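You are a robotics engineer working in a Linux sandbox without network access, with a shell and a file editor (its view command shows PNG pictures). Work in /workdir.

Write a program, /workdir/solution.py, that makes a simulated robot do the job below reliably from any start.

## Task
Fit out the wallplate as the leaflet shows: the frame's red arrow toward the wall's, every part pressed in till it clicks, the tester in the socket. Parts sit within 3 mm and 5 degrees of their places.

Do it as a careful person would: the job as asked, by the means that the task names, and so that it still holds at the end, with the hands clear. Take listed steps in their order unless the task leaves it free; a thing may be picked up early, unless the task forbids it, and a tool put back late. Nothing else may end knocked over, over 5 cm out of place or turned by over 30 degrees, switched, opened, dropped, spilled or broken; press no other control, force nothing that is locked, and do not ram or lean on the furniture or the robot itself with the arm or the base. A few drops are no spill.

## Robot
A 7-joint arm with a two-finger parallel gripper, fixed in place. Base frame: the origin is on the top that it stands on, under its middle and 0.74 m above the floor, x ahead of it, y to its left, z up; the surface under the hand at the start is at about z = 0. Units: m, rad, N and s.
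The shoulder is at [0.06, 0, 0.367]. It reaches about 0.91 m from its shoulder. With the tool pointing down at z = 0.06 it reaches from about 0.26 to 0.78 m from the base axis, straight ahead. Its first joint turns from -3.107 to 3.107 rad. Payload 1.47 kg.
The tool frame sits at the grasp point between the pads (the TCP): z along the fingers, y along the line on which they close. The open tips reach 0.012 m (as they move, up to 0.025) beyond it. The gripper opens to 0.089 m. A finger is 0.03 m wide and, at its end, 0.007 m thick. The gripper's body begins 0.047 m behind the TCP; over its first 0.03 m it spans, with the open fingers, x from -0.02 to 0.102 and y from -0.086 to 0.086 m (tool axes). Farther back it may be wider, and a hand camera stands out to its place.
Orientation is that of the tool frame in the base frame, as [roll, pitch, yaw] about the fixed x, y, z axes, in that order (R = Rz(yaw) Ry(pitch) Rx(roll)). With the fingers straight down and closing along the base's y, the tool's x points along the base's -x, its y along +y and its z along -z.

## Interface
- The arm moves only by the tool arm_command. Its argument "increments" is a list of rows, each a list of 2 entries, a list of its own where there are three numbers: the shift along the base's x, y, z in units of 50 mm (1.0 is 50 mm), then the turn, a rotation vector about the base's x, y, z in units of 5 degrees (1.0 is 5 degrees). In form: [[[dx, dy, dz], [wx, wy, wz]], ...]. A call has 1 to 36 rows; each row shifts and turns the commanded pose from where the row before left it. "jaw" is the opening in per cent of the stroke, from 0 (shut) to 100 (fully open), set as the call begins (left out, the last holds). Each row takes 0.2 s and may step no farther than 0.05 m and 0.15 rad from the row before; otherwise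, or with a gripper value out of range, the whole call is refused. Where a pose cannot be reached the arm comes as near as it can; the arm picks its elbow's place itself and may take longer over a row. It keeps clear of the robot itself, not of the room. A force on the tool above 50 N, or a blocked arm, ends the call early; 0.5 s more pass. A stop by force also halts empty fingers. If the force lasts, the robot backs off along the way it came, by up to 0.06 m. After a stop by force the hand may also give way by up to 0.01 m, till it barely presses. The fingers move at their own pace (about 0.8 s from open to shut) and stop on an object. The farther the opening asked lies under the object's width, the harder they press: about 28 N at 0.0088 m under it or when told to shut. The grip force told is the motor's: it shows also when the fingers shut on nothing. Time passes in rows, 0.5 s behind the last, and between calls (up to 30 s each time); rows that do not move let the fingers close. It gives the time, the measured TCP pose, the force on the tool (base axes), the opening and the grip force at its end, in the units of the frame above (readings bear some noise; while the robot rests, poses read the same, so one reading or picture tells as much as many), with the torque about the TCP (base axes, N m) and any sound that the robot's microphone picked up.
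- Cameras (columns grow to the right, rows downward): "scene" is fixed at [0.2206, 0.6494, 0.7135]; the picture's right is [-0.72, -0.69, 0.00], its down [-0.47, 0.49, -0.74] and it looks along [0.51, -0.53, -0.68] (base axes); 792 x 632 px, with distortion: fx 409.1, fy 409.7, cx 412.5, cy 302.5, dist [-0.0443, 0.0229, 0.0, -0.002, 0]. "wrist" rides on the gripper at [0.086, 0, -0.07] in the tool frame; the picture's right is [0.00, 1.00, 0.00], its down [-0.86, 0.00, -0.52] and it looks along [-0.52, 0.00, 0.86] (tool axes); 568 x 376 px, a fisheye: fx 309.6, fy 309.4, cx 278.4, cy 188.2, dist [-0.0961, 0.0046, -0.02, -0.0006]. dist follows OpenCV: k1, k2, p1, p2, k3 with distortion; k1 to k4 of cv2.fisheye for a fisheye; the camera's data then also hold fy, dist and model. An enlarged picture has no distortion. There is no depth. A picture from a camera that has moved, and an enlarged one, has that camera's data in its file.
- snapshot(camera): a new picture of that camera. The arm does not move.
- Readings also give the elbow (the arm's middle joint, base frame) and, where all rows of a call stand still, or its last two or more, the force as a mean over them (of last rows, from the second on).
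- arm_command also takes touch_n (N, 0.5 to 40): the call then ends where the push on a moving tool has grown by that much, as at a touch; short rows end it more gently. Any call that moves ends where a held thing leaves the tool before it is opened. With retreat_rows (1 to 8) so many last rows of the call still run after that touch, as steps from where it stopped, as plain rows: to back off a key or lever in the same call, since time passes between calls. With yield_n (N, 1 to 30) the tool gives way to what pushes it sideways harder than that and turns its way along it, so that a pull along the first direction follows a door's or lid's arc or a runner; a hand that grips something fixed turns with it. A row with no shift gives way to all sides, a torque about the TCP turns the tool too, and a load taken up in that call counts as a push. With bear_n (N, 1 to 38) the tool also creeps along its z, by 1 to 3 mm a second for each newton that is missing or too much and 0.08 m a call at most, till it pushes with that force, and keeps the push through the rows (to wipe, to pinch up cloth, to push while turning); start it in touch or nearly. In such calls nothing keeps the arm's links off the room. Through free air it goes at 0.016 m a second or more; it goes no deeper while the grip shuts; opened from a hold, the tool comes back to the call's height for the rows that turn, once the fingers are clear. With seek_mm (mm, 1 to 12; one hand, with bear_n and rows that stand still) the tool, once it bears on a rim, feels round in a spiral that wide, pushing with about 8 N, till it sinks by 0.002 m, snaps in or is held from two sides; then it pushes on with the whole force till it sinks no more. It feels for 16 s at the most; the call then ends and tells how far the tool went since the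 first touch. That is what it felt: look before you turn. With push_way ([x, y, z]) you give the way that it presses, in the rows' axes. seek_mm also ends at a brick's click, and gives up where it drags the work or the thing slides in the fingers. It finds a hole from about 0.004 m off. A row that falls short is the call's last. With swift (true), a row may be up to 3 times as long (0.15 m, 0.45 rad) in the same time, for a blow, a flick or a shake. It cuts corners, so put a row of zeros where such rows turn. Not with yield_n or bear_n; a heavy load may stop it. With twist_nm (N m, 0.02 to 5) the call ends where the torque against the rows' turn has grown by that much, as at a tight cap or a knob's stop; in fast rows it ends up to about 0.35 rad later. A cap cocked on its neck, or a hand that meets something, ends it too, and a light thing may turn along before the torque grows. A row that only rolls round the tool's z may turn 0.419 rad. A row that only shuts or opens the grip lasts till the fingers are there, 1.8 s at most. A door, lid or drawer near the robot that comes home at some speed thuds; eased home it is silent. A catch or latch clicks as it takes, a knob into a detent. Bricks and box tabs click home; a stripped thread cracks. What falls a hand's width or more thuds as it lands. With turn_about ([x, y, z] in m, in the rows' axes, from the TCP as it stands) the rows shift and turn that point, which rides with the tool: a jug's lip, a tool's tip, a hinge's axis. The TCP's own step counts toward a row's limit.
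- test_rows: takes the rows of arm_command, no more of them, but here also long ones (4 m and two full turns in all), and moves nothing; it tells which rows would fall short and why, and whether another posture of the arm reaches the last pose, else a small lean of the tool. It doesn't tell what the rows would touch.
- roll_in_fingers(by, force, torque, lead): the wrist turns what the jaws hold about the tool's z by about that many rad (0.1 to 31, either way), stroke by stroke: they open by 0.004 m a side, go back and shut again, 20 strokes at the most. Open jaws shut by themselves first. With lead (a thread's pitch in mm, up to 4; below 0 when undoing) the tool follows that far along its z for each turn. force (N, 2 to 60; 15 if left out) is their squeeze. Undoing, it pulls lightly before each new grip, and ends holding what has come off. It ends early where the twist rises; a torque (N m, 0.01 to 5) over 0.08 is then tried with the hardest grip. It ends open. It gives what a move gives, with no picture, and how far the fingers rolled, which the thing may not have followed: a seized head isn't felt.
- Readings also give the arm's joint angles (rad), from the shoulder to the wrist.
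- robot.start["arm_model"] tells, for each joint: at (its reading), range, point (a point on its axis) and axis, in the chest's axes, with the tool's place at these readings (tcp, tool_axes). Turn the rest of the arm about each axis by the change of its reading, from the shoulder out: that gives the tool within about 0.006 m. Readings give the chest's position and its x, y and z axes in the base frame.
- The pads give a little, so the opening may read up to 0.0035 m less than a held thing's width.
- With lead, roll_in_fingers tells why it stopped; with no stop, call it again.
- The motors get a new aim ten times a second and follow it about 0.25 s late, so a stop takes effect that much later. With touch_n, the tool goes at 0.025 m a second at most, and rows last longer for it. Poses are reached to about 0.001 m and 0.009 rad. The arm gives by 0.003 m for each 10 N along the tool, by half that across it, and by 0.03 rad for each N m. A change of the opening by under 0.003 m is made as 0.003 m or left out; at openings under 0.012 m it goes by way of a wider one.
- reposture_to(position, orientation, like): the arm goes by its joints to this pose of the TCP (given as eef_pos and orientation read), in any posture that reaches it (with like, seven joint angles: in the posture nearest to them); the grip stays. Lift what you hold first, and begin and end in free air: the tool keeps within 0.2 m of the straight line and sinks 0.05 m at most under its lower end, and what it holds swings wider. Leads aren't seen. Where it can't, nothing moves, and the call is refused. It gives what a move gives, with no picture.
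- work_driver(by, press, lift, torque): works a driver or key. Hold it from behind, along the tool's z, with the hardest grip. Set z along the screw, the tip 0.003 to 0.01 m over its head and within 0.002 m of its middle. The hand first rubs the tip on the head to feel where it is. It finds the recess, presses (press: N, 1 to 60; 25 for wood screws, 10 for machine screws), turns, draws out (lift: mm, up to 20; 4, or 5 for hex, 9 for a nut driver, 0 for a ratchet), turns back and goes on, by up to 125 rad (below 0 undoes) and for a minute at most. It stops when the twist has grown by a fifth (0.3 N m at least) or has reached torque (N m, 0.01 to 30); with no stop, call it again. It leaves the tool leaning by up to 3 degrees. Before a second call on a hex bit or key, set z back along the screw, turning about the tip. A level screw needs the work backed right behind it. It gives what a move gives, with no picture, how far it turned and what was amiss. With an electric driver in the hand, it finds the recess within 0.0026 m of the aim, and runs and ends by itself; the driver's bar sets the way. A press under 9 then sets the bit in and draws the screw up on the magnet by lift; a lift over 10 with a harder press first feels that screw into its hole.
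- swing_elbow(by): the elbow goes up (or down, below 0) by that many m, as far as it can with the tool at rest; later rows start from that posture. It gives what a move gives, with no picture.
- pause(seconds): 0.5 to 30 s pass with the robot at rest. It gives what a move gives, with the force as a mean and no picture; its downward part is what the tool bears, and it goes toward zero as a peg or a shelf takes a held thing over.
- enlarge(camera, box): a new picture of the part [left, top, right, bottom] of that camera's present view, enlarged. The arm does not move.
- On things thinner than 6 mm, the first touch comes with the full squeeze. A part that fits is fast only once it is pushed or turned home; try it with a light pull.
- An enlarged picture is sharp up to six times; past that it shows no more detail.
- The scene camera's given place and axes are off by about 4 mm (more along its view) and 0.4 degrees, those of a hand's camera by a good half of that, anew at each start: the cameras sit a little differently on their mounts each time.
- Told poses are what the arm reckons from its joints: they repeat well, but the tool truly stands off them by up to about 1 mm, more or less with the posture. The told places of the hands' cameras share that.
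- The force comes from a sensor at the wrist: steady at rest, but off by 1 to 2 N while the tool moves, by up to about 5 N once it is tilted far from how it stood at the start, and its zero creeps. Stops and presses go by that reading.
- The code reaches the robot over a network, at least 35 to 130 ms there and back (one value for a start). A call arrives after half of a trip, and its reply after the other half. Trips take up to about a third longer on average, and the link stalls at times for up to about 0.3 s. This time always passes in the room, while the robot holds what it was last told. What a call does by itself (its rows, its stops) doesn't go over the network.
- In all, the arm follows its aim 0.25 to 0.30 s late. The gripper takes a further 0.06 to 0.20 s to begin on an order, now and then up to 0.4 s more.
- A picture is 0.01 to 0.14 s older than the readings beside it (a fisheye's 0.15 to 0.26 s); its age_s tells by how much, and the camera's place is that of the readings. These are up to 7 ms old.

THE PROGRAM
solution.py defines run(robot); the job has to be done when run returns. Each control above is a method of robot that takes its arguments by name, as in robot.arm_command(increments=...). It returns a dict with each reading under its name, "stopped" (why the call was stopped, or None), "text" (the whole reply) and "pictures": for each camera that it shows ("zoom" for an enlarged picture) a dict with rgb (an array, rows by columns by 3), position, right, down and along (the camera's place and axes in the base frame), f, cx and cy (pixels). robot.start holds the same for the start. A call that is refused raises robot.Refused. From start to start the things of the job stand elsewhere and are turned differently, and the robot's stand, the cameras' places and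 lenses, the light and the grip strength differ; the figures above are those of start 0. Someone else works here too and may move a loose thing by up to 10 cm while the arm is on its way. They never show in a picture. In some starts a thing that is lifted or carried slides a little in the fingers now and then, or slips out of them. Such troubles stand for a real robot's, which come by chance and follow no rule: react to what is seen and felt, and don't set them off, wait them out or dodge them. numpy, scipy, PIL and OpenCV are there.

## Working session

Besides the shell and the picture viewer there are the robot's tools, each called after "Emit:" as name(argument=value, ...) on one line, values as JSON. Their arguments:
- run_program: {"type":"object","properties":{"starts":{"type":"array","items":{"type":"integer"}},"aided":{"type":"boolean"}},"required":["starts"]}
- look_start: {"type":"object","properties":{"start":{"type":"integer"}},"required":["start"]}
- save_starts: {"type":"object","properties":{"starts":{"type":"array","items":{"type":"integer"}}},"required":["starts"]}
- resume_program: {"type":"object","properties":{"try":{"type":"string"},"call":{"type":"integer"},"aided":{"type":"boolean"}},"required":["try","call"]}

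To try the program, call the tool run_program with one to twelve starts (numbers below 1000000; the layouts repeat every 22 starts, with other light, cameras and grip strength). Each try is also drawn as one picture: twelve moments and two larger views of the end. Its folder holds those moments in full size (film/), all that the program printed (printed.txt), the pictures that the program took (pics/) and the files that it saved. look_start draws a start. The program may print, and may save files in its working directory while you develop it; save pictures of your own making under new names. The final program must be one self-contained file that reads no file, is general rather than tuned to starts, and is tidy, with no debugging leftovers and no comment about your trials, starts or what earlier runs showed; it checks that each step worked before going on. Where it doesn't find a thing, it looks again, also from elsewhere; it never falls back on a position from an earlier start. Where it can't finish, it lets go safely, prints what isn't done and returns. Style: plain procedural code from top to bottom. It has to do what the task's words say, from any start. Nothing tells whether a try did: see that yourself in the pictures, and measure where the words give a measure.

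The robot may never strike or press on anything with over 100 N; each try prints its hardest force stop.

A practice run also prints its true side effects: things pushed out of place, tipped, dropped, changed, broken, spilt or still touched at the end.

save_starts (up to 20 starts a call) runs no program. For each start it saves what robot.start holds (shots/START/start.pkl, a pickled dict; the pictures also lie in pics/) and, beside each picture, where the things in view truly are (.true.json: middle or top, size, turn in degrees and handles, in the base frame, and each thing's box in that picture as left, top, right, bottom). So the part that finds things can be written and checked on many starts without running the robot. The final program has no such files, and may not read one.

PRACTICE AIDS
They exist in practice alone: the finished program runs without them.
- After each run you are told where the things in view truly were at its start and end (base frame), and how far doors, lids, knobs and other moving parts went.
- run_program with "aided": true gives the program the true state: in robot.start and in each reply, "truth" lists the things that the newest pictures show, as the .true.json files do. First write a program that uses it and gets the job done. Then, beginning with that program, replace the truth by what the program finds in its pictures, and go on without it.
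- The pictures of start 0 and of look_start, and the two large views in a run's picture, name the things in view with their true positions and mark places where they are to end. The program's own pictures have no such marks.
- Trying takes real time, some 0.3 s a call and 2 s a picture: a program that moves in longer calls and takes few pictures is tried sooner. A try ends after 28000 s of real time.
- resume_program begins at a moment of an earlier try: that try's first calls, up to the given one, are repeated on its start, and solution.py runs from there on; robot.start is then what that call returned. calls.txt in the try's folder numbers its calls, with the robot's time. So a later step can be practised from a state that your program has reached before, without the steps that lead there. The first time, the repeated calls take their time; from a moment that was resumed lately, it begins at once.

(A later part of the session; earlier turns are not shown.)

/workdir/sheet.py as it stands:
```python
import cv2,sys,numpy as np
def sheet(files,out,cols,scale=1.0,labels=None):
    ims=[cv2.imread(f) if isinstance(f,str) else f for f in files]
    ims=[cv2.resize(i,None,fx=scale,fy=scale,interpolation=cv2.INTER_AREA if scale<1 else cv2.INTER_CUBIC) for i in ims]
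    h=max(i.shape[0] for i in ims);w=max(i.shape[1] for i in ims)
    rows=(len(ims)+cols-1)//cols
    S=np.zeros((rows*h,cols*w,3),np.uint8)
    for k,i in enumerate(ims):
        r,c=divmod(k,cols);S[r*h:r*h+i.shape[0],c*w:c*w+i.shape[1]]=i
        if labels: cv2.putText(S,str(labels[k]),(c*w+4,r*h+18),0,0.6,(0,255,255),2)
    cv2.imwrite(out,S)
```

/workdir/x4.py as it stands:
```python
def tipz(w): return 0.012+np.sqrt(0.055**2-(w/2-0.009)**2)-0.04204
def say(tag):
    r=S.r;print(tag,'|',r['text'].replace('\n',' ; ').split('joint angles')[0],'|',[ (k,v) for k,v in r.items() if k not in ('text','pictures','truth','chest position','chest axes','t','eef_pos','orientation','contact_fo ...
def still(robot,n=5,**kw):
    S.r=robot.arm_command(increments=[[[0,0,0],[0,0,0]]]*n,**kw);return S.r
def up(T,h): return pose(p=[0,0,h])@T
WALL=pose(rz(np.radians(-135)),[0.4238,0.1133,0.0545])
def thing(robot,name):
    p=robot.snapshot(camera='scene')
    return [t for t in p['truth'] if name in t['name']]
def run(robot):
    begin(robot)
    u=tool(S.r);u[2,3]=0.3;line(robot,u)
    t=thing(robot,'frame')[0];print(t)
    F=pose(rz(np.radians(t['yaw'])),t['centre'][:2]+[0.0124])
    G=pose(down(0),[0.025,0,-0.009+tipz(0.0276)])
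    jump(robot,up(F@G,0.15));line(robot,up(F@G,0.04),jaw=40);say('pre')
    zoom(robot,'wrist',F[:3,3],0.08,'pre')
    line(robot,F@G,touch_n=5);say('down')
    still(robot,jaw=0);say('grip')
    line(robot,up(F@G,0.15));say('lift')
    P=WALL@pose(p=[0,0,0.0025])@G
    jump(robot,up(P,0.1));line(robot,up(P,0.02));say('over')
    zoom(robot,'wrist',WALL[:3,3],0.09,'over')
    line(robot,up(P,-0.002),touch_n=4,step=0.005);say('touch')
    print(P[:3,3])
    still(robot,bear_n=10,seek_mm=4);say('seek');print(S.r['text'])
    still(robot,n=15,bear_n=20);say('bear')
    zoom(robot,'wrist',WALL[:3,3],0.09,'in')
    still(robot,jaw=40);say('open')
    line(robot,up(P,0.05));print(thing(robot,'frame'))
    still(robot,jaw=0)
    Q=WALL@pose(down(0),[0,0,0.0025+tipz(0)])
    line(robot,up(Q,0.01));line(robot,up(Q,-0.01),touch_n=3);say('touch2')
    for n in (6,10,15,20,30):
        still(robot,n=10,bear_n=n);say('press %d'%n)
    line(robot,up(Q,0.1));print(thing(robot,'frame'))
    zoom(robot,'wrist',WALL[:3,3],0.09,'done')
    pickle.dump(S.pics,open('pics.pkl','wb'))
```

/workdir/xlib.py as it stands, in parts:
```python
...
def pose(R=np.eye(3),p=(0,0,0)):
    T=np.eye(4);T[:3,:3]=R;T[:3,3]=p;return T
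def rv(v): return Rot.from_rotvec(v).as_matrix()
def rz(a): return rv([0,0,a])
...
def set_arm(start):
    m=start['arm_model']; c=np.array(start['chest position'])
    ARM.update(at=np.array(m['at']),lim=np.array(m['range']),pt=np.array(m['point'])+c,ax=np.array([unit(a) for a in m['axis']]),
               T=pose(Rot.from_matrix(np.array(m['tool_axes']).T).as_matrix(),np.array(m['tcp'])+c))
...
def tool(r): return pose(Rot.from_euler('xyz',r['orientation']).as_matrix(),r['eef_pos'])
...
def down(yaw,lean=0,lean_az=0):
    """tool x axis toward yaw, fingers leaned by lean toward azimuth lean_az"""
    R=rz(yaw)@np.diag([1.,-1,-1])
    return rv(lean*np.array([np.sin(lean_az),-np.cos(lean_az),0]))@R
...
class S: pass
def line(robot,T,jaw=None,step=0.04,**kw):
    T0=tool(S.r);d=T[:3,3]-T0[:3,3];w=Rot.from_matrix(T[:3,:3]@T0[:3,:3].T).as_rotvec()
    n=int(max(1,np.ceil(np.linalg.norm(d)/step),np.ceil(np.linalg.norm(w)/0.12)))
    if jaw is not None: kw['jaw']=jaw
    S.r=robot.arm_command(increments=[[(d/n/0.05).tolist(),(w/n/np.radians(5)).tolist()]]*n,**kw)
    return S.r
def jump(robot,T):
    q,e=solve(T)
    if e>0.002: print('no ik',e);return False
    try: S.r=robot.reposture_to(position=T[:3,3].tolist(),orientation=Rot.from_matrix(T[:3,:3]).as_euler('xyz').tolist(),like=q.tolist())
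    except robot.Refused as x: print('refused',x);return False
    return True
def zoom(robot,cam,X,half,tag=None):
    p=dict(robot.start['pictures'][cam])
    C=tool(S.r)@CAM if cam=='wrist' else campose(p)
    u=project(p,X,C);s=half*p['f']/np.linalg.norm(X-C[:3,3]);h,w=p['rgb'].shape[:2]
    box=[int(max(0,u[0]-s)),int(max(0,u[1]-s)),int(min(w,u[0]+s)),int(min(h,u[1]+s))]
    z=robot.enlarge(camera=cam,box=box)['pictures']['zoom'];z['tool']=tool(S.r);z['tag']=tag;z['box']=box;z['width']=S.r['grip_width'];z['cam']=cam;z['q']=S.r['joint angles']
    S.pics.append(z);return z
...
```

View /workdir/tmp/a.png

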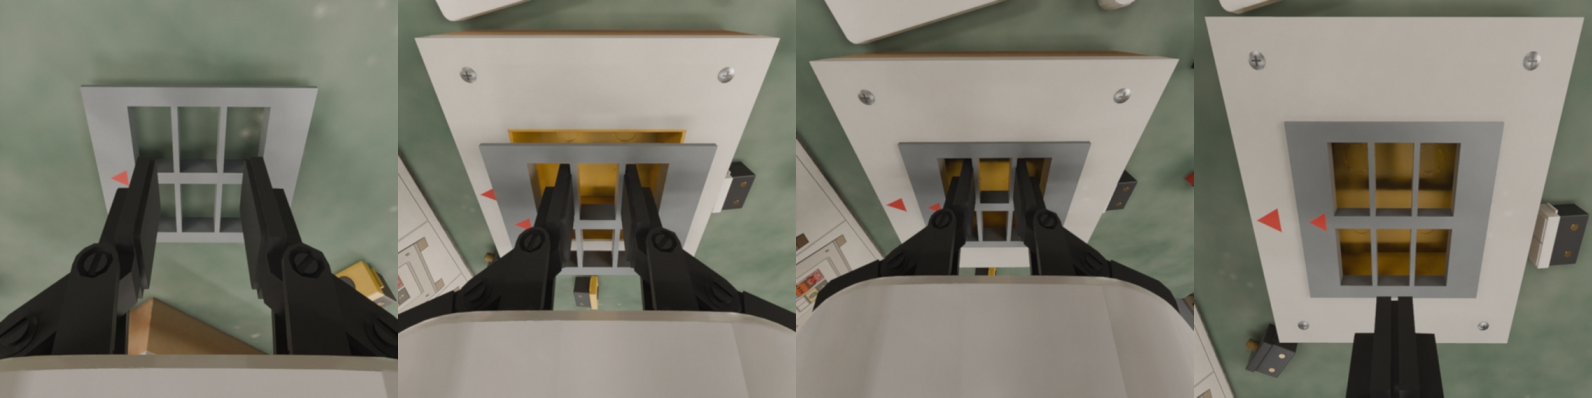

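```bash
cd /workdir && tail -5 runs/009_start18/calls.txt | cut -c1-200
python3 - <<'EOF'
s=open('x4.py').read()
head=s[:s.index('def run(robot)')].replace("0.0545","0.0525")
head=head.replace("""    r=S.r;print(tag,'|',r['text'].replace('\\n',' ; ').split('joint angles')[0],'|',""","""    r=S.r;print(tag,r['t'],r['eef_pos'],r['orientation'],r['contact_force'],r['moment'],r['grip_width'],'|',""").replace("if k not in ('text'","if v is not None and 'stopped in' not in k and k not in ('text'").replace("[ (k,v)","[ (k,str(v)[:40])")
open('xh.py','w').write(head)
EOF
cat > x5.py <<'EOF'
def rx(a): return rv([a,0,0])
def inv(T): return np.linalg.inv(T)
def run(robot):
    st=pickle.load(open('/workdir/shots/18/start.pkl','rb')) if 0 else None
    S.r=robot.start;S.pics=[]
    set_arm(START)
    robot.start.setdefault('pictures',{}).update(wrist=dict(WRIST,rgb=np.zeros((376,568,3))))
    u=tool(S.r);u[2,3]=0.25;line(robot,u)
    t=thing(robot,'red')[0];print(t)
    M=pose(rz(np.radians(t['yaw']))@rx(np.radians(85.5)),t['centre'][:2]+[0.0112])@pose(p=[0,0,0.00675])
    b=np.radians(35)
    z=np.array([0,-np.sin(b),-np.cos(b)]);x=np.array([0,np.cos(b),-np.sin(b)])
    G=pose(np.array([x,np.cross(z,x),z]).T,np.array([0,0.003,-0.005])-z*tipz(0.047))
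    back=lambda T,d:T@pose(p=[0,0,-d])
    jump(robot,up(back(M@G,0.05),0.1));line(robot,back(M@G,0.05),jaw=68);say('pre')
    zoom(robot,'wrist',M[:3,3],0.04,'pre')
    line(robot,M@G,touch_n=4);say('down')
    still(robot,jaw=0);say('grip')
    line(robot,up(M@G,0.1));say('lift')
    zoom(robot,'wrist',up(M,0.1)[:3,3],0.04,'held')
    U=pose(rz(np.radians(t['yaw'])),[M[0,3],M[1,3],0.022])
    line(robot,up(U@G,0.1));line(robot,up(U@G,0.006));say('above')
    zoom(robot,'wrist',U[:3,3],0.04,'above')
    line(robot,up(U@G,-0.003),touch_n=2,step=0.003);say('set')
    still(robot,jaw=68);line(robot,back(U@G,0.05));print(thing(robot,'red'))
    H=pose(down(np.pi/2),[0,0,0.002+tipz(0.042)])
    line(robot,up(U@H,0.04));say('pre2');zoom(robot,'wrist',U[:3,3],0.04,'pre2')
    line(robot,U@H,touch_n=4);still(robot,jaw=0);say('grip2')
    line(robot,up(U@H,0.15))
    L=WALL@pose(p=[0.025,-0.0244,0.0025])
    jump(robot,up(L@H,0.12));line(robot,up(L@H,0.027));say('over');print((L@H)[:3,3])
    zoom(robot,'wrist',L[:3,3],0.05,'over')
    for dx,dy in ((0,0),(1,0),(-1,0),(0,1),(0,-1),(2,0),(-2,0),(0,2),(0,-2)):
        Q=L@pose(p=[dx*1e-3,dy*1e-3,0])@H
        line(robot,up(Q,0.026));line(robot,up(Q,0.008),touch_n=4,step=0.004)
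        print(dx,dy,((inv(L)@tool(S.r)@inv(H))[:3,3]*1000).round(1),S.r['contact_force'],S.r['stopped'] and 'stop')
        line(robot,up(tool(S.r),0.02))
    pickle.dump(S.pics,open('pics.pkl','wb'))
EOF
python3 - <<'EOF'
import pickle
s=pickle.load(open('/workdir/shots/18/start.pkl','rb'))
w={k:v for k,v in s['pictures']['wrist'].items() if k!='rgb'}
open('/workdir/xs.py','w').write('START=%r\nWRIST=%r\n'%({k:s[k] for k in('arm_model','chest position')},w))
EOF
cat xs.py | cut -c1-600; cat xlib.py xh.py xs.py x5.py > solution.py
```

```text
25 58.1 s arm_command
26 60.7 s arm_command
27 61.9 s arm_command
28 62.0 s snapshot
29 62.0 s enlarge
START={'arm_model': {'at': [0.5599, -0.10786, 0.1138, 2.36859, 0.01588, 0.88052, -2.47889], 'range': [[-3.05433, 3.05433], [-2.02458, 2.05949], [-3.05433, 3.05433], [-0.05236, 3.15905], [-3.05433, 3.05433], [-1.65806, 3.10669], [-3.05433, 3.05433]], 'point': [[0.06, 0.0, 0.0], [0.06, 0.0, 0.0], [0.0333, -0.0168, 0.2913], [0.074, 0.0158, 0.2969], [0.3203, 0.2097, 0.1386], [0.3203, 0.2097, 0.1386], [0.3802, 0.2564, 0.0416]], 'axis': [[0.0, 0.0, 1.0], [-0.5311, 0.8473, 0.0], [-0.0913, -0.0572, 0.9942], [-0.6232, 0.7819, -0.0122], [0.6077, 0.4744, -0.6369], [-0.6153, 0.7883, 0.0], [-0.0002, -0.000
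WRIST={'position': array([0.2946, 0.2564, 0.3294]), 'right': array([-2.2e-03,  1.0e+00, -7.0e-04]), 'down': array([0.8566, 0.0023, 0.5161]), 'along': array([ 5.161e-01,  5.000e-04, -8.566e-01]), 'f': 309.6, 'cx': 278.4, 'cy': 188.2, 'fy': 309.4, 'dist': array([-0.0961,  0.0046, -0.02  , -0.0006]), 'model': 'fisheye', 'age_s': 0.217}
```

Emit:
resume_program(try="009_start18", call=29, aided=true)

```text
start 18: the program crashed; ended at 62 s after 0 calls; force stops 0; side effects: none; picture: runs/010_start18/film.png
truly, at the start (base frame, m): grey support frame middle [0.476, 0.387, 0.006], turned 89.0 degrees; white switch module middle [0.36, 0.22, 0.011], turned 47.0 degrees; white switch module middle [0.285, -0.192, 0.011], turned 162.0 degrees; blue dimmer module middle [0.23, 0.153, 0.012], turned -38.0 degrees; yellow bell push module middle [0.596, 0.266, 0.011], turned -132.0 degrees; black aerial module middle [0.613, 0.138, 0.012], turned 11.0 degrees; red socket module middle [0.271, 0.284, 0.011], turned 24.0 degrees; white cover plate middle [0.331, -0.047, 0.006], turned -31.0 degrees; white dimmer knob middle [0.278, 0.072, 0.008], turned 25.0 degrees; orange socket tester middle [0.164, 0.05, 0.011], turned -40.0 degrees; leaflet middle [0.673, -0.02, 0.133], turned -133.0 degrees
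truly, at the end (base frame, m): grey support frame middle [0.424, 0.113, 0.049], turned -135.0 degrees; white switch module middle [0.36, 0.22, 0.011], turned 47.0 degrees; white switch module middle [0.285, -0.192, 0.011], turned 162.0 degrees; blue dimmer module middle [0.23, 0.153, 0.012], turned -38.0 degrees; yellow bell push module middle [0.596, 0.266, 0.011], turned -132.0 degrees; black aerial module middle [0.613, 0.138, 0.012], turned 11.0 degrees; red socket module middle [0.271, 0.284, 0.011], turned 24.0 degrees; white cover plate middle [0.331, -0.047, 0.006], turned -31.0 degrees; white dimmer knob middle [0.278, 0.072, 0.008], turned 25.0 degrees; orange socket tester middle [0.164, 0.05, 0.011], turned -40.0 degrees; leaflet middle [0.673, -0.02, 0.133], turned -133.0 degrees; pressure gauge middle [0.131, -0.187, 0.023], turned -135.0 degrees
Traceback (most recent call last):
  File "solution.py", line 95, in <module>
    WRIST={'position': array([0.2946, 0.2564, 0.3294]), 'right': array([-2.2e-03,  1.0e+00, -7.0e-04]), 'down': array([0.8566, 0.0023, 0.5161]), 'along': array([ 5.161e-01,  5.000e-04, -8.566e-01]), 'f': 309.6, 'cx': 278.4, 'cy': 188.2, 'fy': 309.4, 'dist': array([-0.0961,  0.0046, -0.02  , -0.0006]), 'model': 'fisheye', 'age_s': 0.217}
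                       ^^^^^
NameError: name 'array' is not defined. Did you forget to import 'array'?
```

```bash
cd /workdir && sed -i '1i from numpy import array' xs.py && sed -i 's/S.r=robot.start;S.pics=\[\]/S.r=robot.pause(seconds=0.5);S.pics=[]/' x5.py && cat xlib.py xh.py xs.py x5.py > solution.py && python3 -c "import solution"
```

```text
(no output)
```

Emit:
resume_program(try="009_start18", call=29, aided=true)

```text
start 18: the program ran to its end; ended at 127 s after 52 calls; force stops 0; side effects: wp socket is still touched; picture: runs/011_start18/film.png
truly, at the start (base frame, m): grey support frame middle [0.476, 0.387, 0.006], turned 89.0 degrees; white switch module middle [0.36, 0.22, 0.011], turned 47.0 degrees; white switch module middle [0.285, -0.192, 0.011], turned 162.0 degrees; blue dimmer module middle [0.23, 0.153, 0.012], turned -38.0 degrees; yellow bell push module middle [0.596, 0.266, 0.011], turned -132.0 degrees; black aerial module middle [0.613, 0.138, 0.012], turned 11.0 degrees; red socket module middle [0.271, 0.284, 0.011], turned 24.0 degrees; white cover plate middle [0.331, -0.047, 0.006], turned -31.0 degrees; white dimmer knob middle [0.278, 0.072, 0.008], turned 25.0 degrees; orange socket tester middle [0.164, 0.05, 0.011], turned -40.0 degrees; leaflet middle [0.673, -0.02, 0.133], turned -133.0 degrees
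truly, at the end (base frame, m): grey support frame middle [0.424, 0.113, 0.049], turned -135.0 degrees; white switch module middle [0.36, 0.22, 0.011], turned 47.0 degrees; white switch module middle [0.285, -0.192, 0.011], turned 162.0 degrees; blue dimmer module middle [0.23, 0.153, 0.012], turned -38.0 degrees; yellow bell push module middle [0.596, 0.266, 0.011], turned -132.0 degrees; black aerial module middle [0.613, 0.138, 0.012], turned 11.0 degrees; red socket module middle [0.386, 0.115, 0.09], turned -135.0 degrees; white cover plate middle [0.331, -0.047, 0.006], turned -31.0 degrees; white dimmer knob middle [0.278, 0.072, 0.008], turned 25.0 degrees; orange socket tester middle [0.164, 0.05, 0.011], turned -40.0 degrees; leaflet middle [0.673, -0.02, 0.133], turned -133.0 degrees; pressure gauge middle [0.131, -0.187, 0.023], turned -135.0 degrees; white test cap middle [0.057, -0.134, 0.013], turned -135.0 degrees; blue adaptor middle [0.184, -0.254, 0.021], turned -135.0 degrees
{'name': 'red socket module', 'centre': [0.271, 0.284, 0.011], 'size': [0.047, 0.024, 0.03], 'yaw': 24.0, 'tilt': 85, 'foot_top_z': [-0.002, 0.024]}
pre 72.5 [0.2949, 0.2318, 0.0604] [-3.129, -0.881, 1.984] [-0.5, -0.7, -0.8] [0.15, -0.02, -0.07] 0.06 | []
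down 75.2 [0.2791, 0.2663, 0.0301] [3.135, -0.878, 1.993] [-0.3, -0.4, -0.7] [0.13, -0.01, -0.05] 0.06 | []
grip 77.2 [0.2788, 0.2661, 0.0301] [3.136, -0.878, 1.991] [-0.3, -0.2, -0.5] [0.11, -0.01, -0.05] 0.0467 | [('mean force', '[-0.35, -0.45, -0.51]')]
lift 78.5 [0.2781, 0.2666, 0.1289] [-3.14, -0.88, 1.988] [-0.6, -0.7, -1.1] [0.17, -0.02, -0.09] 0.0467 | []
above 83.2 [0.2663, 0.2932, 0.0415] [-3.138, 0.607, 1.991] [0.1, 0.5, 0.3] [-0.02, 0.03, -0.01] 0.0467 | []
set 84.6 [0.2667, 0.2927, 0.0366] [3.14, 0.613, 1.99] [-0.9, -0.2, 1.0] [0.02, -0.07, 0.06] 0.0467 | [('stopped', 'stopped in row 3: the force on the tool ')]
[{'name': 'red socket module', 'centre': [0.274, 0.277, 0.015], 'size': [0.047, 0.024, 0.03], 'yaw': 24.0, 'tilt': 0, 'foot_top_z': [0.0, 0.031]}]
pre2 89.4 [0.2743, 0.2783, 0.0879] [-3.138, 0.0, 1.988] [-0.2, -0.7, -0.2] [0.09, -0.05, 0.01] 0.06 | []
grip2 94.1 [0.2733, 0.2786, 0.0473] [-3.14, 0.0, 1.988] [-0.7, -0.2, 0.4] [0.0, -0.1, 0.01] 0.042 | [('mean force', '[-0.51, -0.16, 0.43]')]
over 100.4 [0.3895, 0.1138, 0.1079] [3.136, 0.002, -0.789] [-0.3, -0.3, -0.2] [0.05, -0.06, 0.01] 0.042 | []
[0.38886893 0.11287574 0.08063495]
0 0 [-0.4  0.6 21. ] [0.5, -0.7, 0.1] stop
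1 0 [ 0.8 -0.2 22. ] [0.3, -0.7, 0.1] stop
-1 0 [-1.5  0.7 21.1] [-0.3, -1.4, 0.4] stop
0 1 [-0.5  1.7 19.7] [-0.7, -0.4, -0.3] stop
0 -1 [-0.8 -1.4 22. ] [-0.2, -0.2, 0.2] stop
2 0 [ 1.6 -0.3 21.9] [-0.5, -0.4, 0.9] stop
-2 0 [-2.9  0.4 21.8] [0.1, -0.1, -0.3] stop
0 2 [0.3 2.4 7.7] [0.1, -0.1, -0.2] None
0 -2 [ 0.  -2.3 21.9] [-0.1, -0.2, 0.3] stop
```

```bash
cd /workdir && cut -c1-250 runs/011_start18/printed.txt | head -32; python3 -c "
from sheet import sheet;import glob
sheet(sorted(glob.glob('runs/011_start18/pics/*zoom.png'))[-5:],'tmp/a.png',5,0.6)"
```

```text
{'name': 'red socket module', 'centre': [0.271, 0.284, 0.011], 'size': [0.047, 0.024, 0.03], 'yaw': 24.0, 'tilt': 85, 'foot_top_z': [-0.002, 0.024]}
pre 72.5 [0.2949, 0.2318, 0.0604] [-3.129, -0.881, 1.984] [-0.5, -0.7, -0.8] [0.15, -0.02, -0.07] 0.06 | []
down 75.2 [0.2791, 0.2663, 0.0301] [3.135, -0.878, 1.993] [-0.3, -0.4, -0.7] [0.13, -0.01, -0.05] 0.06 | []
grip 77.2 [0.2788, 0.2661, 0.0301] [3.136, -0.878, 1.991] [-0.3, -0.2, -0.5] [0.11, -0.01, -0.05] 0.0467 | [('mean force', '[-0.35, -0.45, -0.51]')]
lift 78.5 [0.2781, 0.2666, 0.1289] [-3.14, -0.88, 1.988] [-0.6, -0.7, -1.1] [0.17, -0.02, -0.09] 0.0467 | []
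above 83.2 [0.2663, 0.2932, 0.0415] [-3.138, 0.607, 1.991] [0.1, 0.5, 0.3] [-0.02, 0.03, -0.01] 0.0467 | []
set 84.6 [0.2667, 0.2927, 0.0366] [3.14, 0.613, 1.99] [-0.9, -0.2, 1.0] [0.02, -0.07, 0.06] 0.0467 | [('stopped', 'stopped in row 3: the force on the tool ')]
[{'name': 'red socket module', 'centre': [0.274, 0.277, 0.015], 'size': [0.047, 0.024, 0.03], 'yaw': 24.0, 'tilt': 0, 'foot_top_z': [0.0, 0.031]}]
pre2 89.4 [0.2743, 0.2783, 0.0879] [-3.138, 0.0, 1.988] [-0.2, -0.7, -0.2] [0.09, -0.05, 0.01] 0.06 | []
grip2 94.1 [0.2733, 0.2786, 0.0473] [-3.14, 0.0, 1.988] [-0.7, -0.2, 0.4] [0.0, -0.1, 0.01] 0.042 | [('mean force', '[-0.51, -0.16, 0.43]')]
over 100.4 [0.3895, 0.1138, 0.1079] [3.136, 0.002, -0.789] [-0.3, -0.3, -0.2] [0.05, -0.06, 0.01] 0.042 | []
[0.38886893 0.11287574 0.08063495]
0 0 [-0.4  0.6 21. ] [0.5, -0.7, 0.1] stop
1 0 [ 0.8 -0.2 22. ] [0.3, -0.7, 0.1] stop
-1 0 [-1.5  0.7 21.1] [-0.3, -1.4, 0.4] stop
0 1 [-0.5  1.7 19.7] [-0.7, -0.4, -0.3] stop
0 -1 [-0.8 -1.4 22. ] [-0.2, -0.2, 0.2] stop
2 0 [ 1.6 -0.3 21.9] [-0.5, -0.4, 0.9] stop
-2 0 [-2.9  0.4 21.8] [0.1, -0.1, -0.3] stop
0 2 [0.3 2.4 7.7] [0.1, -0.1, -0.2] None
0 -2 [ 0.  -2.3 21.9] [-0.1, -0.2, 0.3] stop
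```

View /workdir/tmp/a.png

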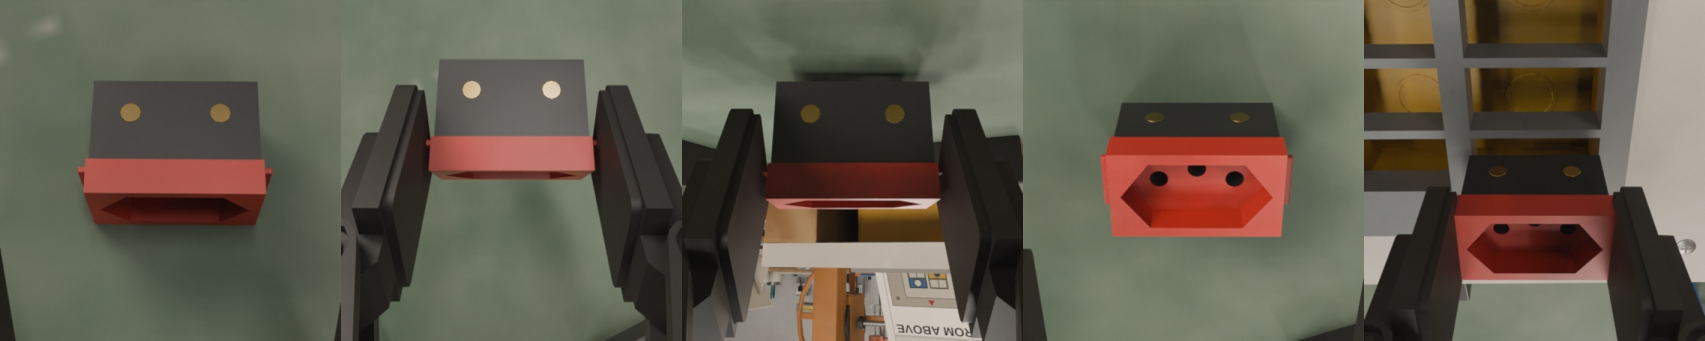

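```bash
cd /workdir && tail -2 runs/011_start18/calls.txt; cat > x6.py <<'EOF'
def rx(a): return rv([a,0,0])
def inv(T): return np.linalg.inv(T)
def run(robot):
    S.r=robot.pause(seconds=0.5);S.pics=[]
    set_arm(START)
    robot.start.setdefault('pictures',{}).update(wrist=dict(WRIST,rgb=np.zeros((376,568,3))))
    H=pose(down(np.pi/2),[0,0,0.002+tipz(0.042)])
    L=WALL@pose(p=[0.0252,-0.0221,0.0025])
    def where():
        E=inv(L)@tool(S.r)@inv(H);return (E[:3,3]*1000).round(1),Rot.from_matrix(E[:3,:3]).as_rotvec(degrees=True).round(1)
    for dx,dy,a in ((1,0,0),(-1,0,0),(0,1,0),(0,-1,0),(1.2,1.2,0),(-1.2,-1.2,1),(0,0,2),(-2,1,-1),(0,0,0)):
        Q=L@pose(rz(np.radians(a)),[dx*1e-3,dy*1e-3,0])@H
        line(robot,up(Q,0.026));line(robot,up(Q,0.016),touch_n=2,step=0.003)
        print(dx,dy,a,*where(),S.r['contact_force'],S.r['stopped'] and 'stop');t=S.r['t']
        still(robot,bear_n=5,seek_mm=3)
        print('   ',round(S.r['t']-t,1),*where(),S.r['contact_force'],S.r['moment'],S.r['stopped'],S.r.get('heard'),S.r.get('the tool went since the first touch'))
        line(robot,up(tool(S.r),0.028-where()[0][2]/1000))
        if S.r['stopped']: print(S.r['text']);break
    zoom(robot,'wrist',L[:3,3],0.05,'over')
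EOF
cat xlib.py xh.py xs.py x6.py > solution.py
```

```text
80 126.3 s arm_command
81 127.1 s arm_command
```

Emit:
resume_program(try="011_start18", call=81, aided=true)

```text
start 18: the program ran to its end; ended at 234 s after 38 calls; force stops 0; side effects: wp socket is still touched; picture: runs/012_start18/film.png
truly, at the start (base frame, m): grey support frame middle [0.476, 0.387, 0.006], turned 89.0 degrees; white switch module middle [0.36, 0.22, 0.011], turned 47.0 degrees; white switch module middle [0.285, -0.192, 0.011], turned 162.0 degrees; blue dimmer module middle [0.23, 0.153, 0.012], turned -38.0 degrees; yellow bell push module middle [0.596, 0.266, 0.011], turned -132.0 degrees; black aerial module middle [0.613, 0.138, 0.012], turned 11.0 degrees; red socket module middle [0.271, 0.284, 0.011], turned 24.0 degrees; white cover plate middle [0.331, -0.047, 0.006], turned -31.0 degrees; white dimmer knob middle [0.278, 0.072, 0.008], turned 25.0 degrees; orange socket tester middle [0.164, 0.05, 0.011], turned -40.0 degrees; leaflet middle [0.673, -0.02, 0.133], turned -133.0 degrees
truly, at the end (base frame, m): grey support frame middle [0.424, 0.113, 0.049], turned -135.0 degrees; white switch module middle [0.36, 0.22, 0.011], turned 47.0 degrees; white switch module middle [0.285, -0.192, 0.011], turned 162.0 degrees; blue dimmer module middle [0.23, 0.153, 0.012], turned -38.0 degrees; yellow bell push module middle [0.596, 0.266, 0.011], turned -132.0 degrees; black aerial module middle [0.613, 0.138, 0.012], turned 11.0 degrees; red socket module middle [0.388, 0.111, 0.074], turned -134.0 degrees; white cover plate middle [0.331, -0.047, 0.006], turned -31.0 degrees; white dimmer knob middle [0.278, 0.072, 0.008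], turned 25.0 degrees; orange socket tester middle [0.164, 0.05, 0.011], turned -40.0 degrees; leaflet middle [0.673, -0.02, 0.133], turned -133.0 degrees; pressure gauge middle [0.131, -0.187, 0.023], turned -135.0 degrees; white test cap middle [0.057, -0.134, 0.013], turned -135.0 degrees; blue adaptor middle [0.184, -0.254, 0.021], turned -135.0 degrees
1 0 0 [ 0.5  0.8 20.4] [-0.3  0.   0.1] [0.1, -0.2, 0.2] stop
    3.9 [-0.4 -0.1  1.6] [-0.2  0.1 -0.4] [-0.1, -0.3, 1.1] [0.02, 0.0, 0.01] stopped in row 5: it sank and bears again, or is held from two sides; the commanded pose is now the measured one None [-0.0001, 0.0006, -0.0187]
-1 0 0 [ 0.   0.3 16.7] [ 0.  -0.3  0.1] [-0.3, -0.3, -0.4] None
    8.1 [-0.3 -0.5  1.6] [ 1.  -0.4  0.3] [-0.2, -0.9, 1.6] [0.06, -0.01, 0.02] stopped in row 5: it sank and bears again, or is held from two sides; the commanded pose is now the measured one None [-0.0011, 0.0006, 0.0004]
0 1 0 [-1.2  0.8 20.7] [ 0.2  0.1 -0.1] [-0.5, -0.2, 0.2] stop
    4.6 [-0.8 -0.5  1.4] [-0.2  0.  -0.1] [-0.1, -0.4, 0.7] [0.06, -0.02, 0.0] stopped in row 5: it sank and bears again, or is held from two sides; the commanded pose is now the measured one None [-0.0011, 0.0005, -0.0195]
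0 -1 0 [ 0.3 -1.  16.3] [ 0.3  0.1 -0.1] [0.3, -0.2, 0.0] stop
    18.6 [-0.2 -0.6  1.1] [ 0.7 -0.3 -0.2] [-0.5, -0.9, 6.7] [0.18, 0.03, 0.01] None None [-0.0003, 0.0, 0.0]
1.2 1.2 0 [ 0.3  0.7 21. ] [-0.  -0.1 -0.1] [-0.6, -0.1, 0.2] stop
    4.8 [-0.3 -0.1  1.3] [ 0.1  0.  -0.2] [-0.2, -0.7, 0.8] [0.09, -0.01, 0.01] stopped in row 5: it sank and bears again, or is held from two sides; the commanded pose is now the measured one None [-0.0001, 0.0012, -0.0195]
-1.2 -1.2 1 [-1.3 -1.  20.7] [0.1 0.1 0.8] [-0.3, -0.7, 0.2] stop
    7.2 [-0.6  0.2  1.1] [ 0.1 -0.  -0.1] [-1.0, -0.3, 0.8] [0.05, -0.1, 0.02] stopped in row 5: it sank and bears again, or is held from two sides; the commanded pose is now the measured one None [0.0004, -0.0012, -0.0194]
0 0 2 [-0.8 -0.3 20.5] [0.1 0.  1.9] [-0.5, -0.2, 0.3] stop
    7.0 [-0.1 -0.4  1.3] [0.1 0.1 1.3] [-0.3, -0.9, 0.6] [0.03, -0.05, 0.01] stopped in row 5: it sank and bears again, or is held from two sides; the commanded pose is now the measured one None [-0.0006, -0.0004, -0.0192]
-2 1 -1 [-1.6  0.9 21.7] [ 0.2 -0.1 -1. ] [-0.3, -0.3, -0.5] stop
    4.6 [-0.5 -0.3  1.3] [-0.3 -0.3 -0.4] [-0.6, -0.3, 0.8] [0.04, -0.09, 0.01] stopped in row 5: it sank and bears again, or is held from two sides; the commanded pose is now the measured one None [-0.0015, -0.0002, -0.0199]
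0 0 0 [-0.6  0.4 20.9] [ 0.1 -0.1  0.1] [-0.6, -0.5, -0.3] stop
    19.2 [-0.2 -0.1  1. ] [ 0.4 -0.2  1. ] [-1.3, 3.1, 4.1] [0.26, 0.02, -0.05] None None [-0.0005, 0.0001, 0.0]
```

```bash
cd /workdir; cut -c1-250 runs/012_start18/printed.txt | head -32
```

```text
1 0 0 [ 0.5  0.8 20.4] [-0.3  0.   0.1] [0.1, -0.2, 0.2] stop
    3.9 [-0.4 -0.1  1.6] [-0.2  0.1 -0.4] [-0.1, -0.3, 1.1] [0.02, 0.0, 0.01] stopped in row 5: it sank and bears again, or is held from two sides; the commanded pose is now the measured one None [-0.0001, 0.0006, -0.0187]
-1 0 0 [ 0.   0.3 16.7] [ 0.  -0.3  0.1] [-0.3, -0.3, -0.4] None
    8.1 [-0.3 -0.5  1.6] [ 1.  -0.4  0.3] [-0.2, -0.9, 1.6] [0.06, -0.01, 0.02] stopped in row 5: it sank and bears again, or is held from two sides; the commanded pose is now the measured one None [-0.0011, 0.0006, 0.0004]
0 1 0 [-1.2  0.8 20.7] [ 0.2  0.1 -0.1] [-0.5, -0.2, 0.2] stop
    4.6 [-0.8 -0.5  1.4] [-0.2  0.  -0.1] [-0.1, -0.4, 0.7] [0.06, -0.02, 0.0] stopped in row 5: it sank and bears again, or is held from two sides; the commanded pose is now the measured one None [-0.0011, 0.0005, -0.0195]
0 -1 0 [ 0.3 -1.  16.3] [ 0.3  0.1 -0.1] [0.3, -0.2, 0.0] stop
    18.6 [-0.2 -0.6  1.1] [ 0.7 -0.3 -0.2] [-0.5, -0.9, 6.7] [0.18, 0.03, 0.01] None None [-0.0003, 0.0, 0.0]
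1.2 1.2 0 [ 0.3  0.7 21. ] [-0.  -0.1 -0.1] [-0.6, -0.1, 0.2] stop
    4.8 [-0.3 -0.1  1.3] [ 0.1  0.  -0.2] [-0.2, -0.7, 0.8] [0.09, -0.01, 0.01] stopped in row 5: it sank and bears again, or is held from two sides; the commanded pose is now the measured one None [-0.0001, 0.0012, -0.0195]
-1.2 -1.2 1 [-1.3 -1.  20.7] [0.1 0.1 0.8] [-0.3, -0.7, 0.2] stop
    7.2 [-0.6  0.2  1.1] [ 0.1 -0.  -0.1] [-1.0, -0.3, 0.8] [0.05, -0.1, 0.02] stopped in row 5: it sank and bears again, or is held from two sides; the commanded pose is now the measured one None [0.0004, -0.0012, -0.0194]
0 0 2 [-0.8 -0.3 20.5] [0.1 0.  1.9] [-0.5, -0.2, 0.3] stop
    7.0 [-0.1 -0.4  1.3] [0.1 0.1 1.3] [-0.3, -0.9, 0.6] [0.03, -0.05, 0.01] stopped in row 5: it sank and bears again, or is held from two sides; the commanded pose is now the measured one None [-0.0006, -0.0004, -0.0192]
-2 1 -1 [-1.6  0.9 21.7] [ 0.2 -0.1 -1. ] [-0.3, -0.3, -0.5] stop
    4.6 [-0.5 -0.3  1.3] [-0.3 -0.3 -0.4] [-0.6, -0.3, 0.8] [0.04, -0.09, 0.01] stopped in row 5: it sank and bears again, or is held from two sides; the commanded pose is now the measured one None [-0.0015, -0.0002, -0.0199]
0 0 0 [-0.6  0.4 20.9] [ 0.1 -0.1  0.1] [-0.6, -0.5, -0.3] stop
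    19.2 [-0.2 -0.1  1. ] [ 0.4 -0.2  1. ] [-1.3, 3.1, 4.1] [0.26, 0.02, -0.05] None None [-0.0005, 0.0001, 0.0]
```

```bash
cd /workdir
python3 - <<'EOF'
import pickle,json,numpy as np
for s in range(22):
    st=pickle.load(open(f'shots/{s}/start.pkl','rb'))
    th={}
    for c in ('scene','wrist'):
        for t in json.load(open(f'shots/{s}/pics/000_{c}.true.json'))['things']: th[(t['name'],tuple(t['centre']))]=t
    lf=[t for t in th.values() if t['name']=='leaflet']
    mine=[t for t in th.values() if any(k in t['name'] for k in('module','support','cover plate','knob','tester'))]
    oth=[t for t in th.values() if t not in mine and t not in lf]
    d=min([np.hypot(*(np.array(a['centre'])-b['centre'])[:2]) for a in mine for b in oth] or [9])
    P=np.array([t['centre'] for t in mine])
    print(s,np.round(st['eef_pos'],2),st['chest position'][2],len(mine),'x',P[:,0].min(),P[:,0].max(),'y',P[:,1].min(),P[:,1].max(),[(t['centre'][:2],t['yaw']) for t in lf],len(oth),round(d,3),np.round(st['pictures']['scene']['position'],2))
EOF
python3 -c "
from sheet import sheet;import glob
f=sorted(glob.glob('runs/008_start7/film/*.png'));print(f)
sheet([f[1],f[3]],'tmp/a.png',2,0.8)"
```

```text
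0 [ 0.45 -0.09  0.33] 0.367 10 x 0.276 0.678 y -0.144 0.566 [([0.709, -0.02], -137.0)] 4 0.135 [0.22 0.65 0.71]
1 [0.26 0.29 0.29] 0.367 10 x 0.281 0.723 y -0.026 0.514 [] 0 9 [0.4  0.5  0.55]
2 [ 0.46 -0.01  0.29] 0.3672 10 x 0.206 0.62 y -0.149 0.387 [([0.644, -0.079], -132.0)] 0 9 [0.05 0.5  0.71]
3 [ 0.18 -0.47  0.33] 0.367 10 x 0.2 0.77 y -0.41 -0.114 [([0.48, -0.564], -180.0)] 5 0.16 [ 0.4  -0.5   0.71]
4 [ 0.45 -0.15  0.3 ] 0.3669 10 x 0.32 0.818 y -0.072 0.444 [([0.751, -0.048], -135.0)] 5 0.172 [0.05 0.5  0.71]
5 [0.38 0.08 0.37] 0.367 10 x 0.192 0.694 y -0.107 0.496 [] 0 9 [0.22 0.5  0.55]
6 [ 0.46 -0.03  0.32] 0.3668 10 x 0.231 0.824 y -0.08 0.371 [([0.734, -0.061], -136.0)] 5 0.111 [0.05 0.5  0.55]
7 [0.47 0.25 0.26] 0.367 10 x 0.287 0.684 y -0.158 0.557 [([0.703, -0.024], -135.0)] 0 9 [0.22 0.65 0.55]
8 [0.45 0.11 0.31] 0.367 10 x 0.38 0.774 y -0.079 0.386 [([0.791, -0.002], -136.0)] 3 0.13 [0.22 0.65 0.71]
9 [ 0.46 -0.01  0.36] 0.3671 10 x 0.274 0.698 y -0.156 0.426 [([0.703, -0.094], -135.0)] 0 9 [ 0.4  -0.65  0.71]
10 [ 0.48 -0.2   0.27] 0.3671 10 x 0.114 0.707 y -0.399 -0.062 [([0.409, -0.546], 178.0)] 0 9 [ 0.4  -0.5   0.55]
11 [ 0.45 -0.16  0.36] 0.3669 10 x 0.267 0.754 y -0.137 0.316 [([0.707, -0.104], -135.0)] 3 0.194 [0.05 0.5  0.55]
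12 [ 0.35 -0.23  0.31] 0.3669 10 x 0.037 0.686 y -0.444 -0.038 [([0.418, -0.55], -178.0)] 0 9 [ 0.05 -0.5   0.71]
13 [ 0.43 -0.14  0.31] 0.367 10 x 0.317 0.69 y -0.154 0.454 [([0.633, -0.15], -138.0)] 5 0.124 [0.05 0.65 0.55]
14 [0.5  0.12 0.26] 0.367 10 x 0.19 0.735 y -0.084 0.419 [([0.745, -0.057], -135.0)] 1 0.151 [0.22 0.65 0.55]
15 [0.19 0.31 0.32] 0.367 10 x 0.258 0.819 y -0.025 0.484 [] 0 9 [0.4  0.65 0.55]
16 [0.45 0.01 0.32] 0.367 10 x 0.294 0.774 y -0.117 0.402 [([0.739, -0.047], -135.0)] 4 0.139 [0.05 0.5  0.71]
17 [0.37 0.14 0.33] 0.3671 10 x 0.227 0.808 y -0.154 0.375 [] 2 0.192 [0.22 0.65 0.55]
18 [0.38 0.26 0.26] 0.3669 10 x 0.164 0.613 y -0.192 0.387 [([0.673, -0.02], -133.0)] 0 9 [ 0.4  -0.5   0.71]
19 [0.48 0.14 0.36] 0.367 10 x 0.327 0.781 y -0.074 0.482 [([0.788, -0.011], -135.0)] 0 9 [ 0.05 -0.5   0.71]
20 [ 0.46 -0.03  0.29] 0.3671 10 x 0.195 0.789 y -0.337 -0.092 [] 0 9 [ 0.22 -0.5   0.71]
21 [-0.12 -0.52  0.28] 0.3669 10 x -0.018 0.502 y -0.689 -0.19 [([-0.035, -0.693], 134.0)] 3 0.174 [ 0.4  -0.65  0.71]
['runs/008_start7/film/00_0s.png', 'runs/008_start7/film/01_12s.png', 'runs/008_start7/film/02_17s.png', 'runs/008_start7/film/03_31s.png', 'runs/008_start7/film/04_42s.png', 'runs/008_start7/film/05_47s.png', 'runs/008_start7/film/06_64s.png', 'runs/008_start7/film/07_69s.png', 'runs/008_start7/film/08_83s.png', 'runs/008_start7/film/09_100s.png', 'runs/008_start7/film/10_105s.png', 'runs/008_start7/film/11_114s.png']
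```

View /workdir/runs/011_start18/film.png

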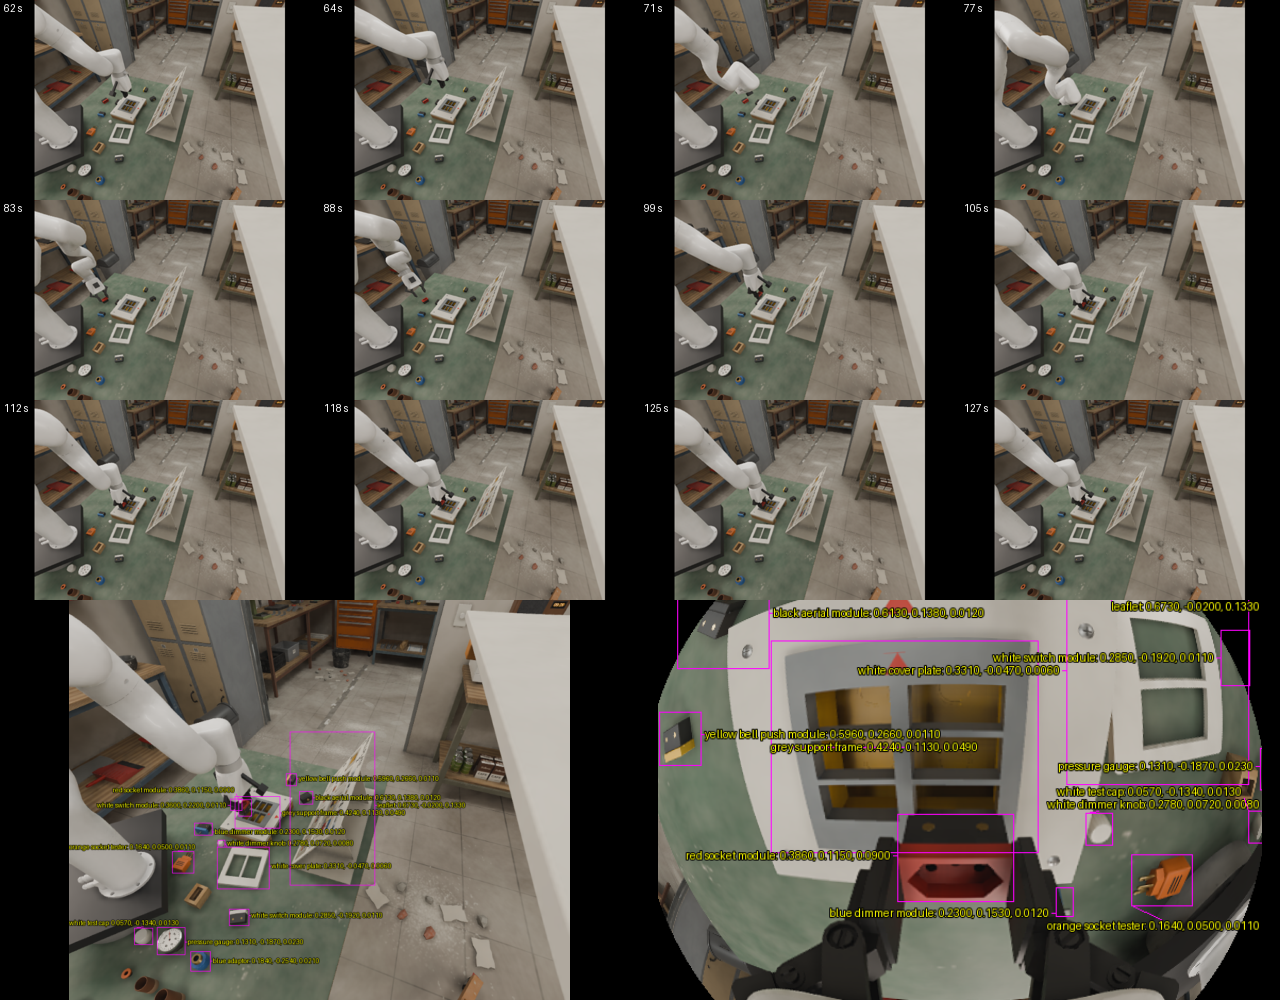

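```bash
cd /workdir && python3 -c "
from sheet import sheet;import pickle
B=pickle.load(open('runs/008_start7/pics.pkl','rb'))
sheet([p['rgb'][:,:,::-1].copy() for p in B if p['tag']=='survey'][1:7],'tmp/a.png',3,1.0)"
```

```text
(no output)
```

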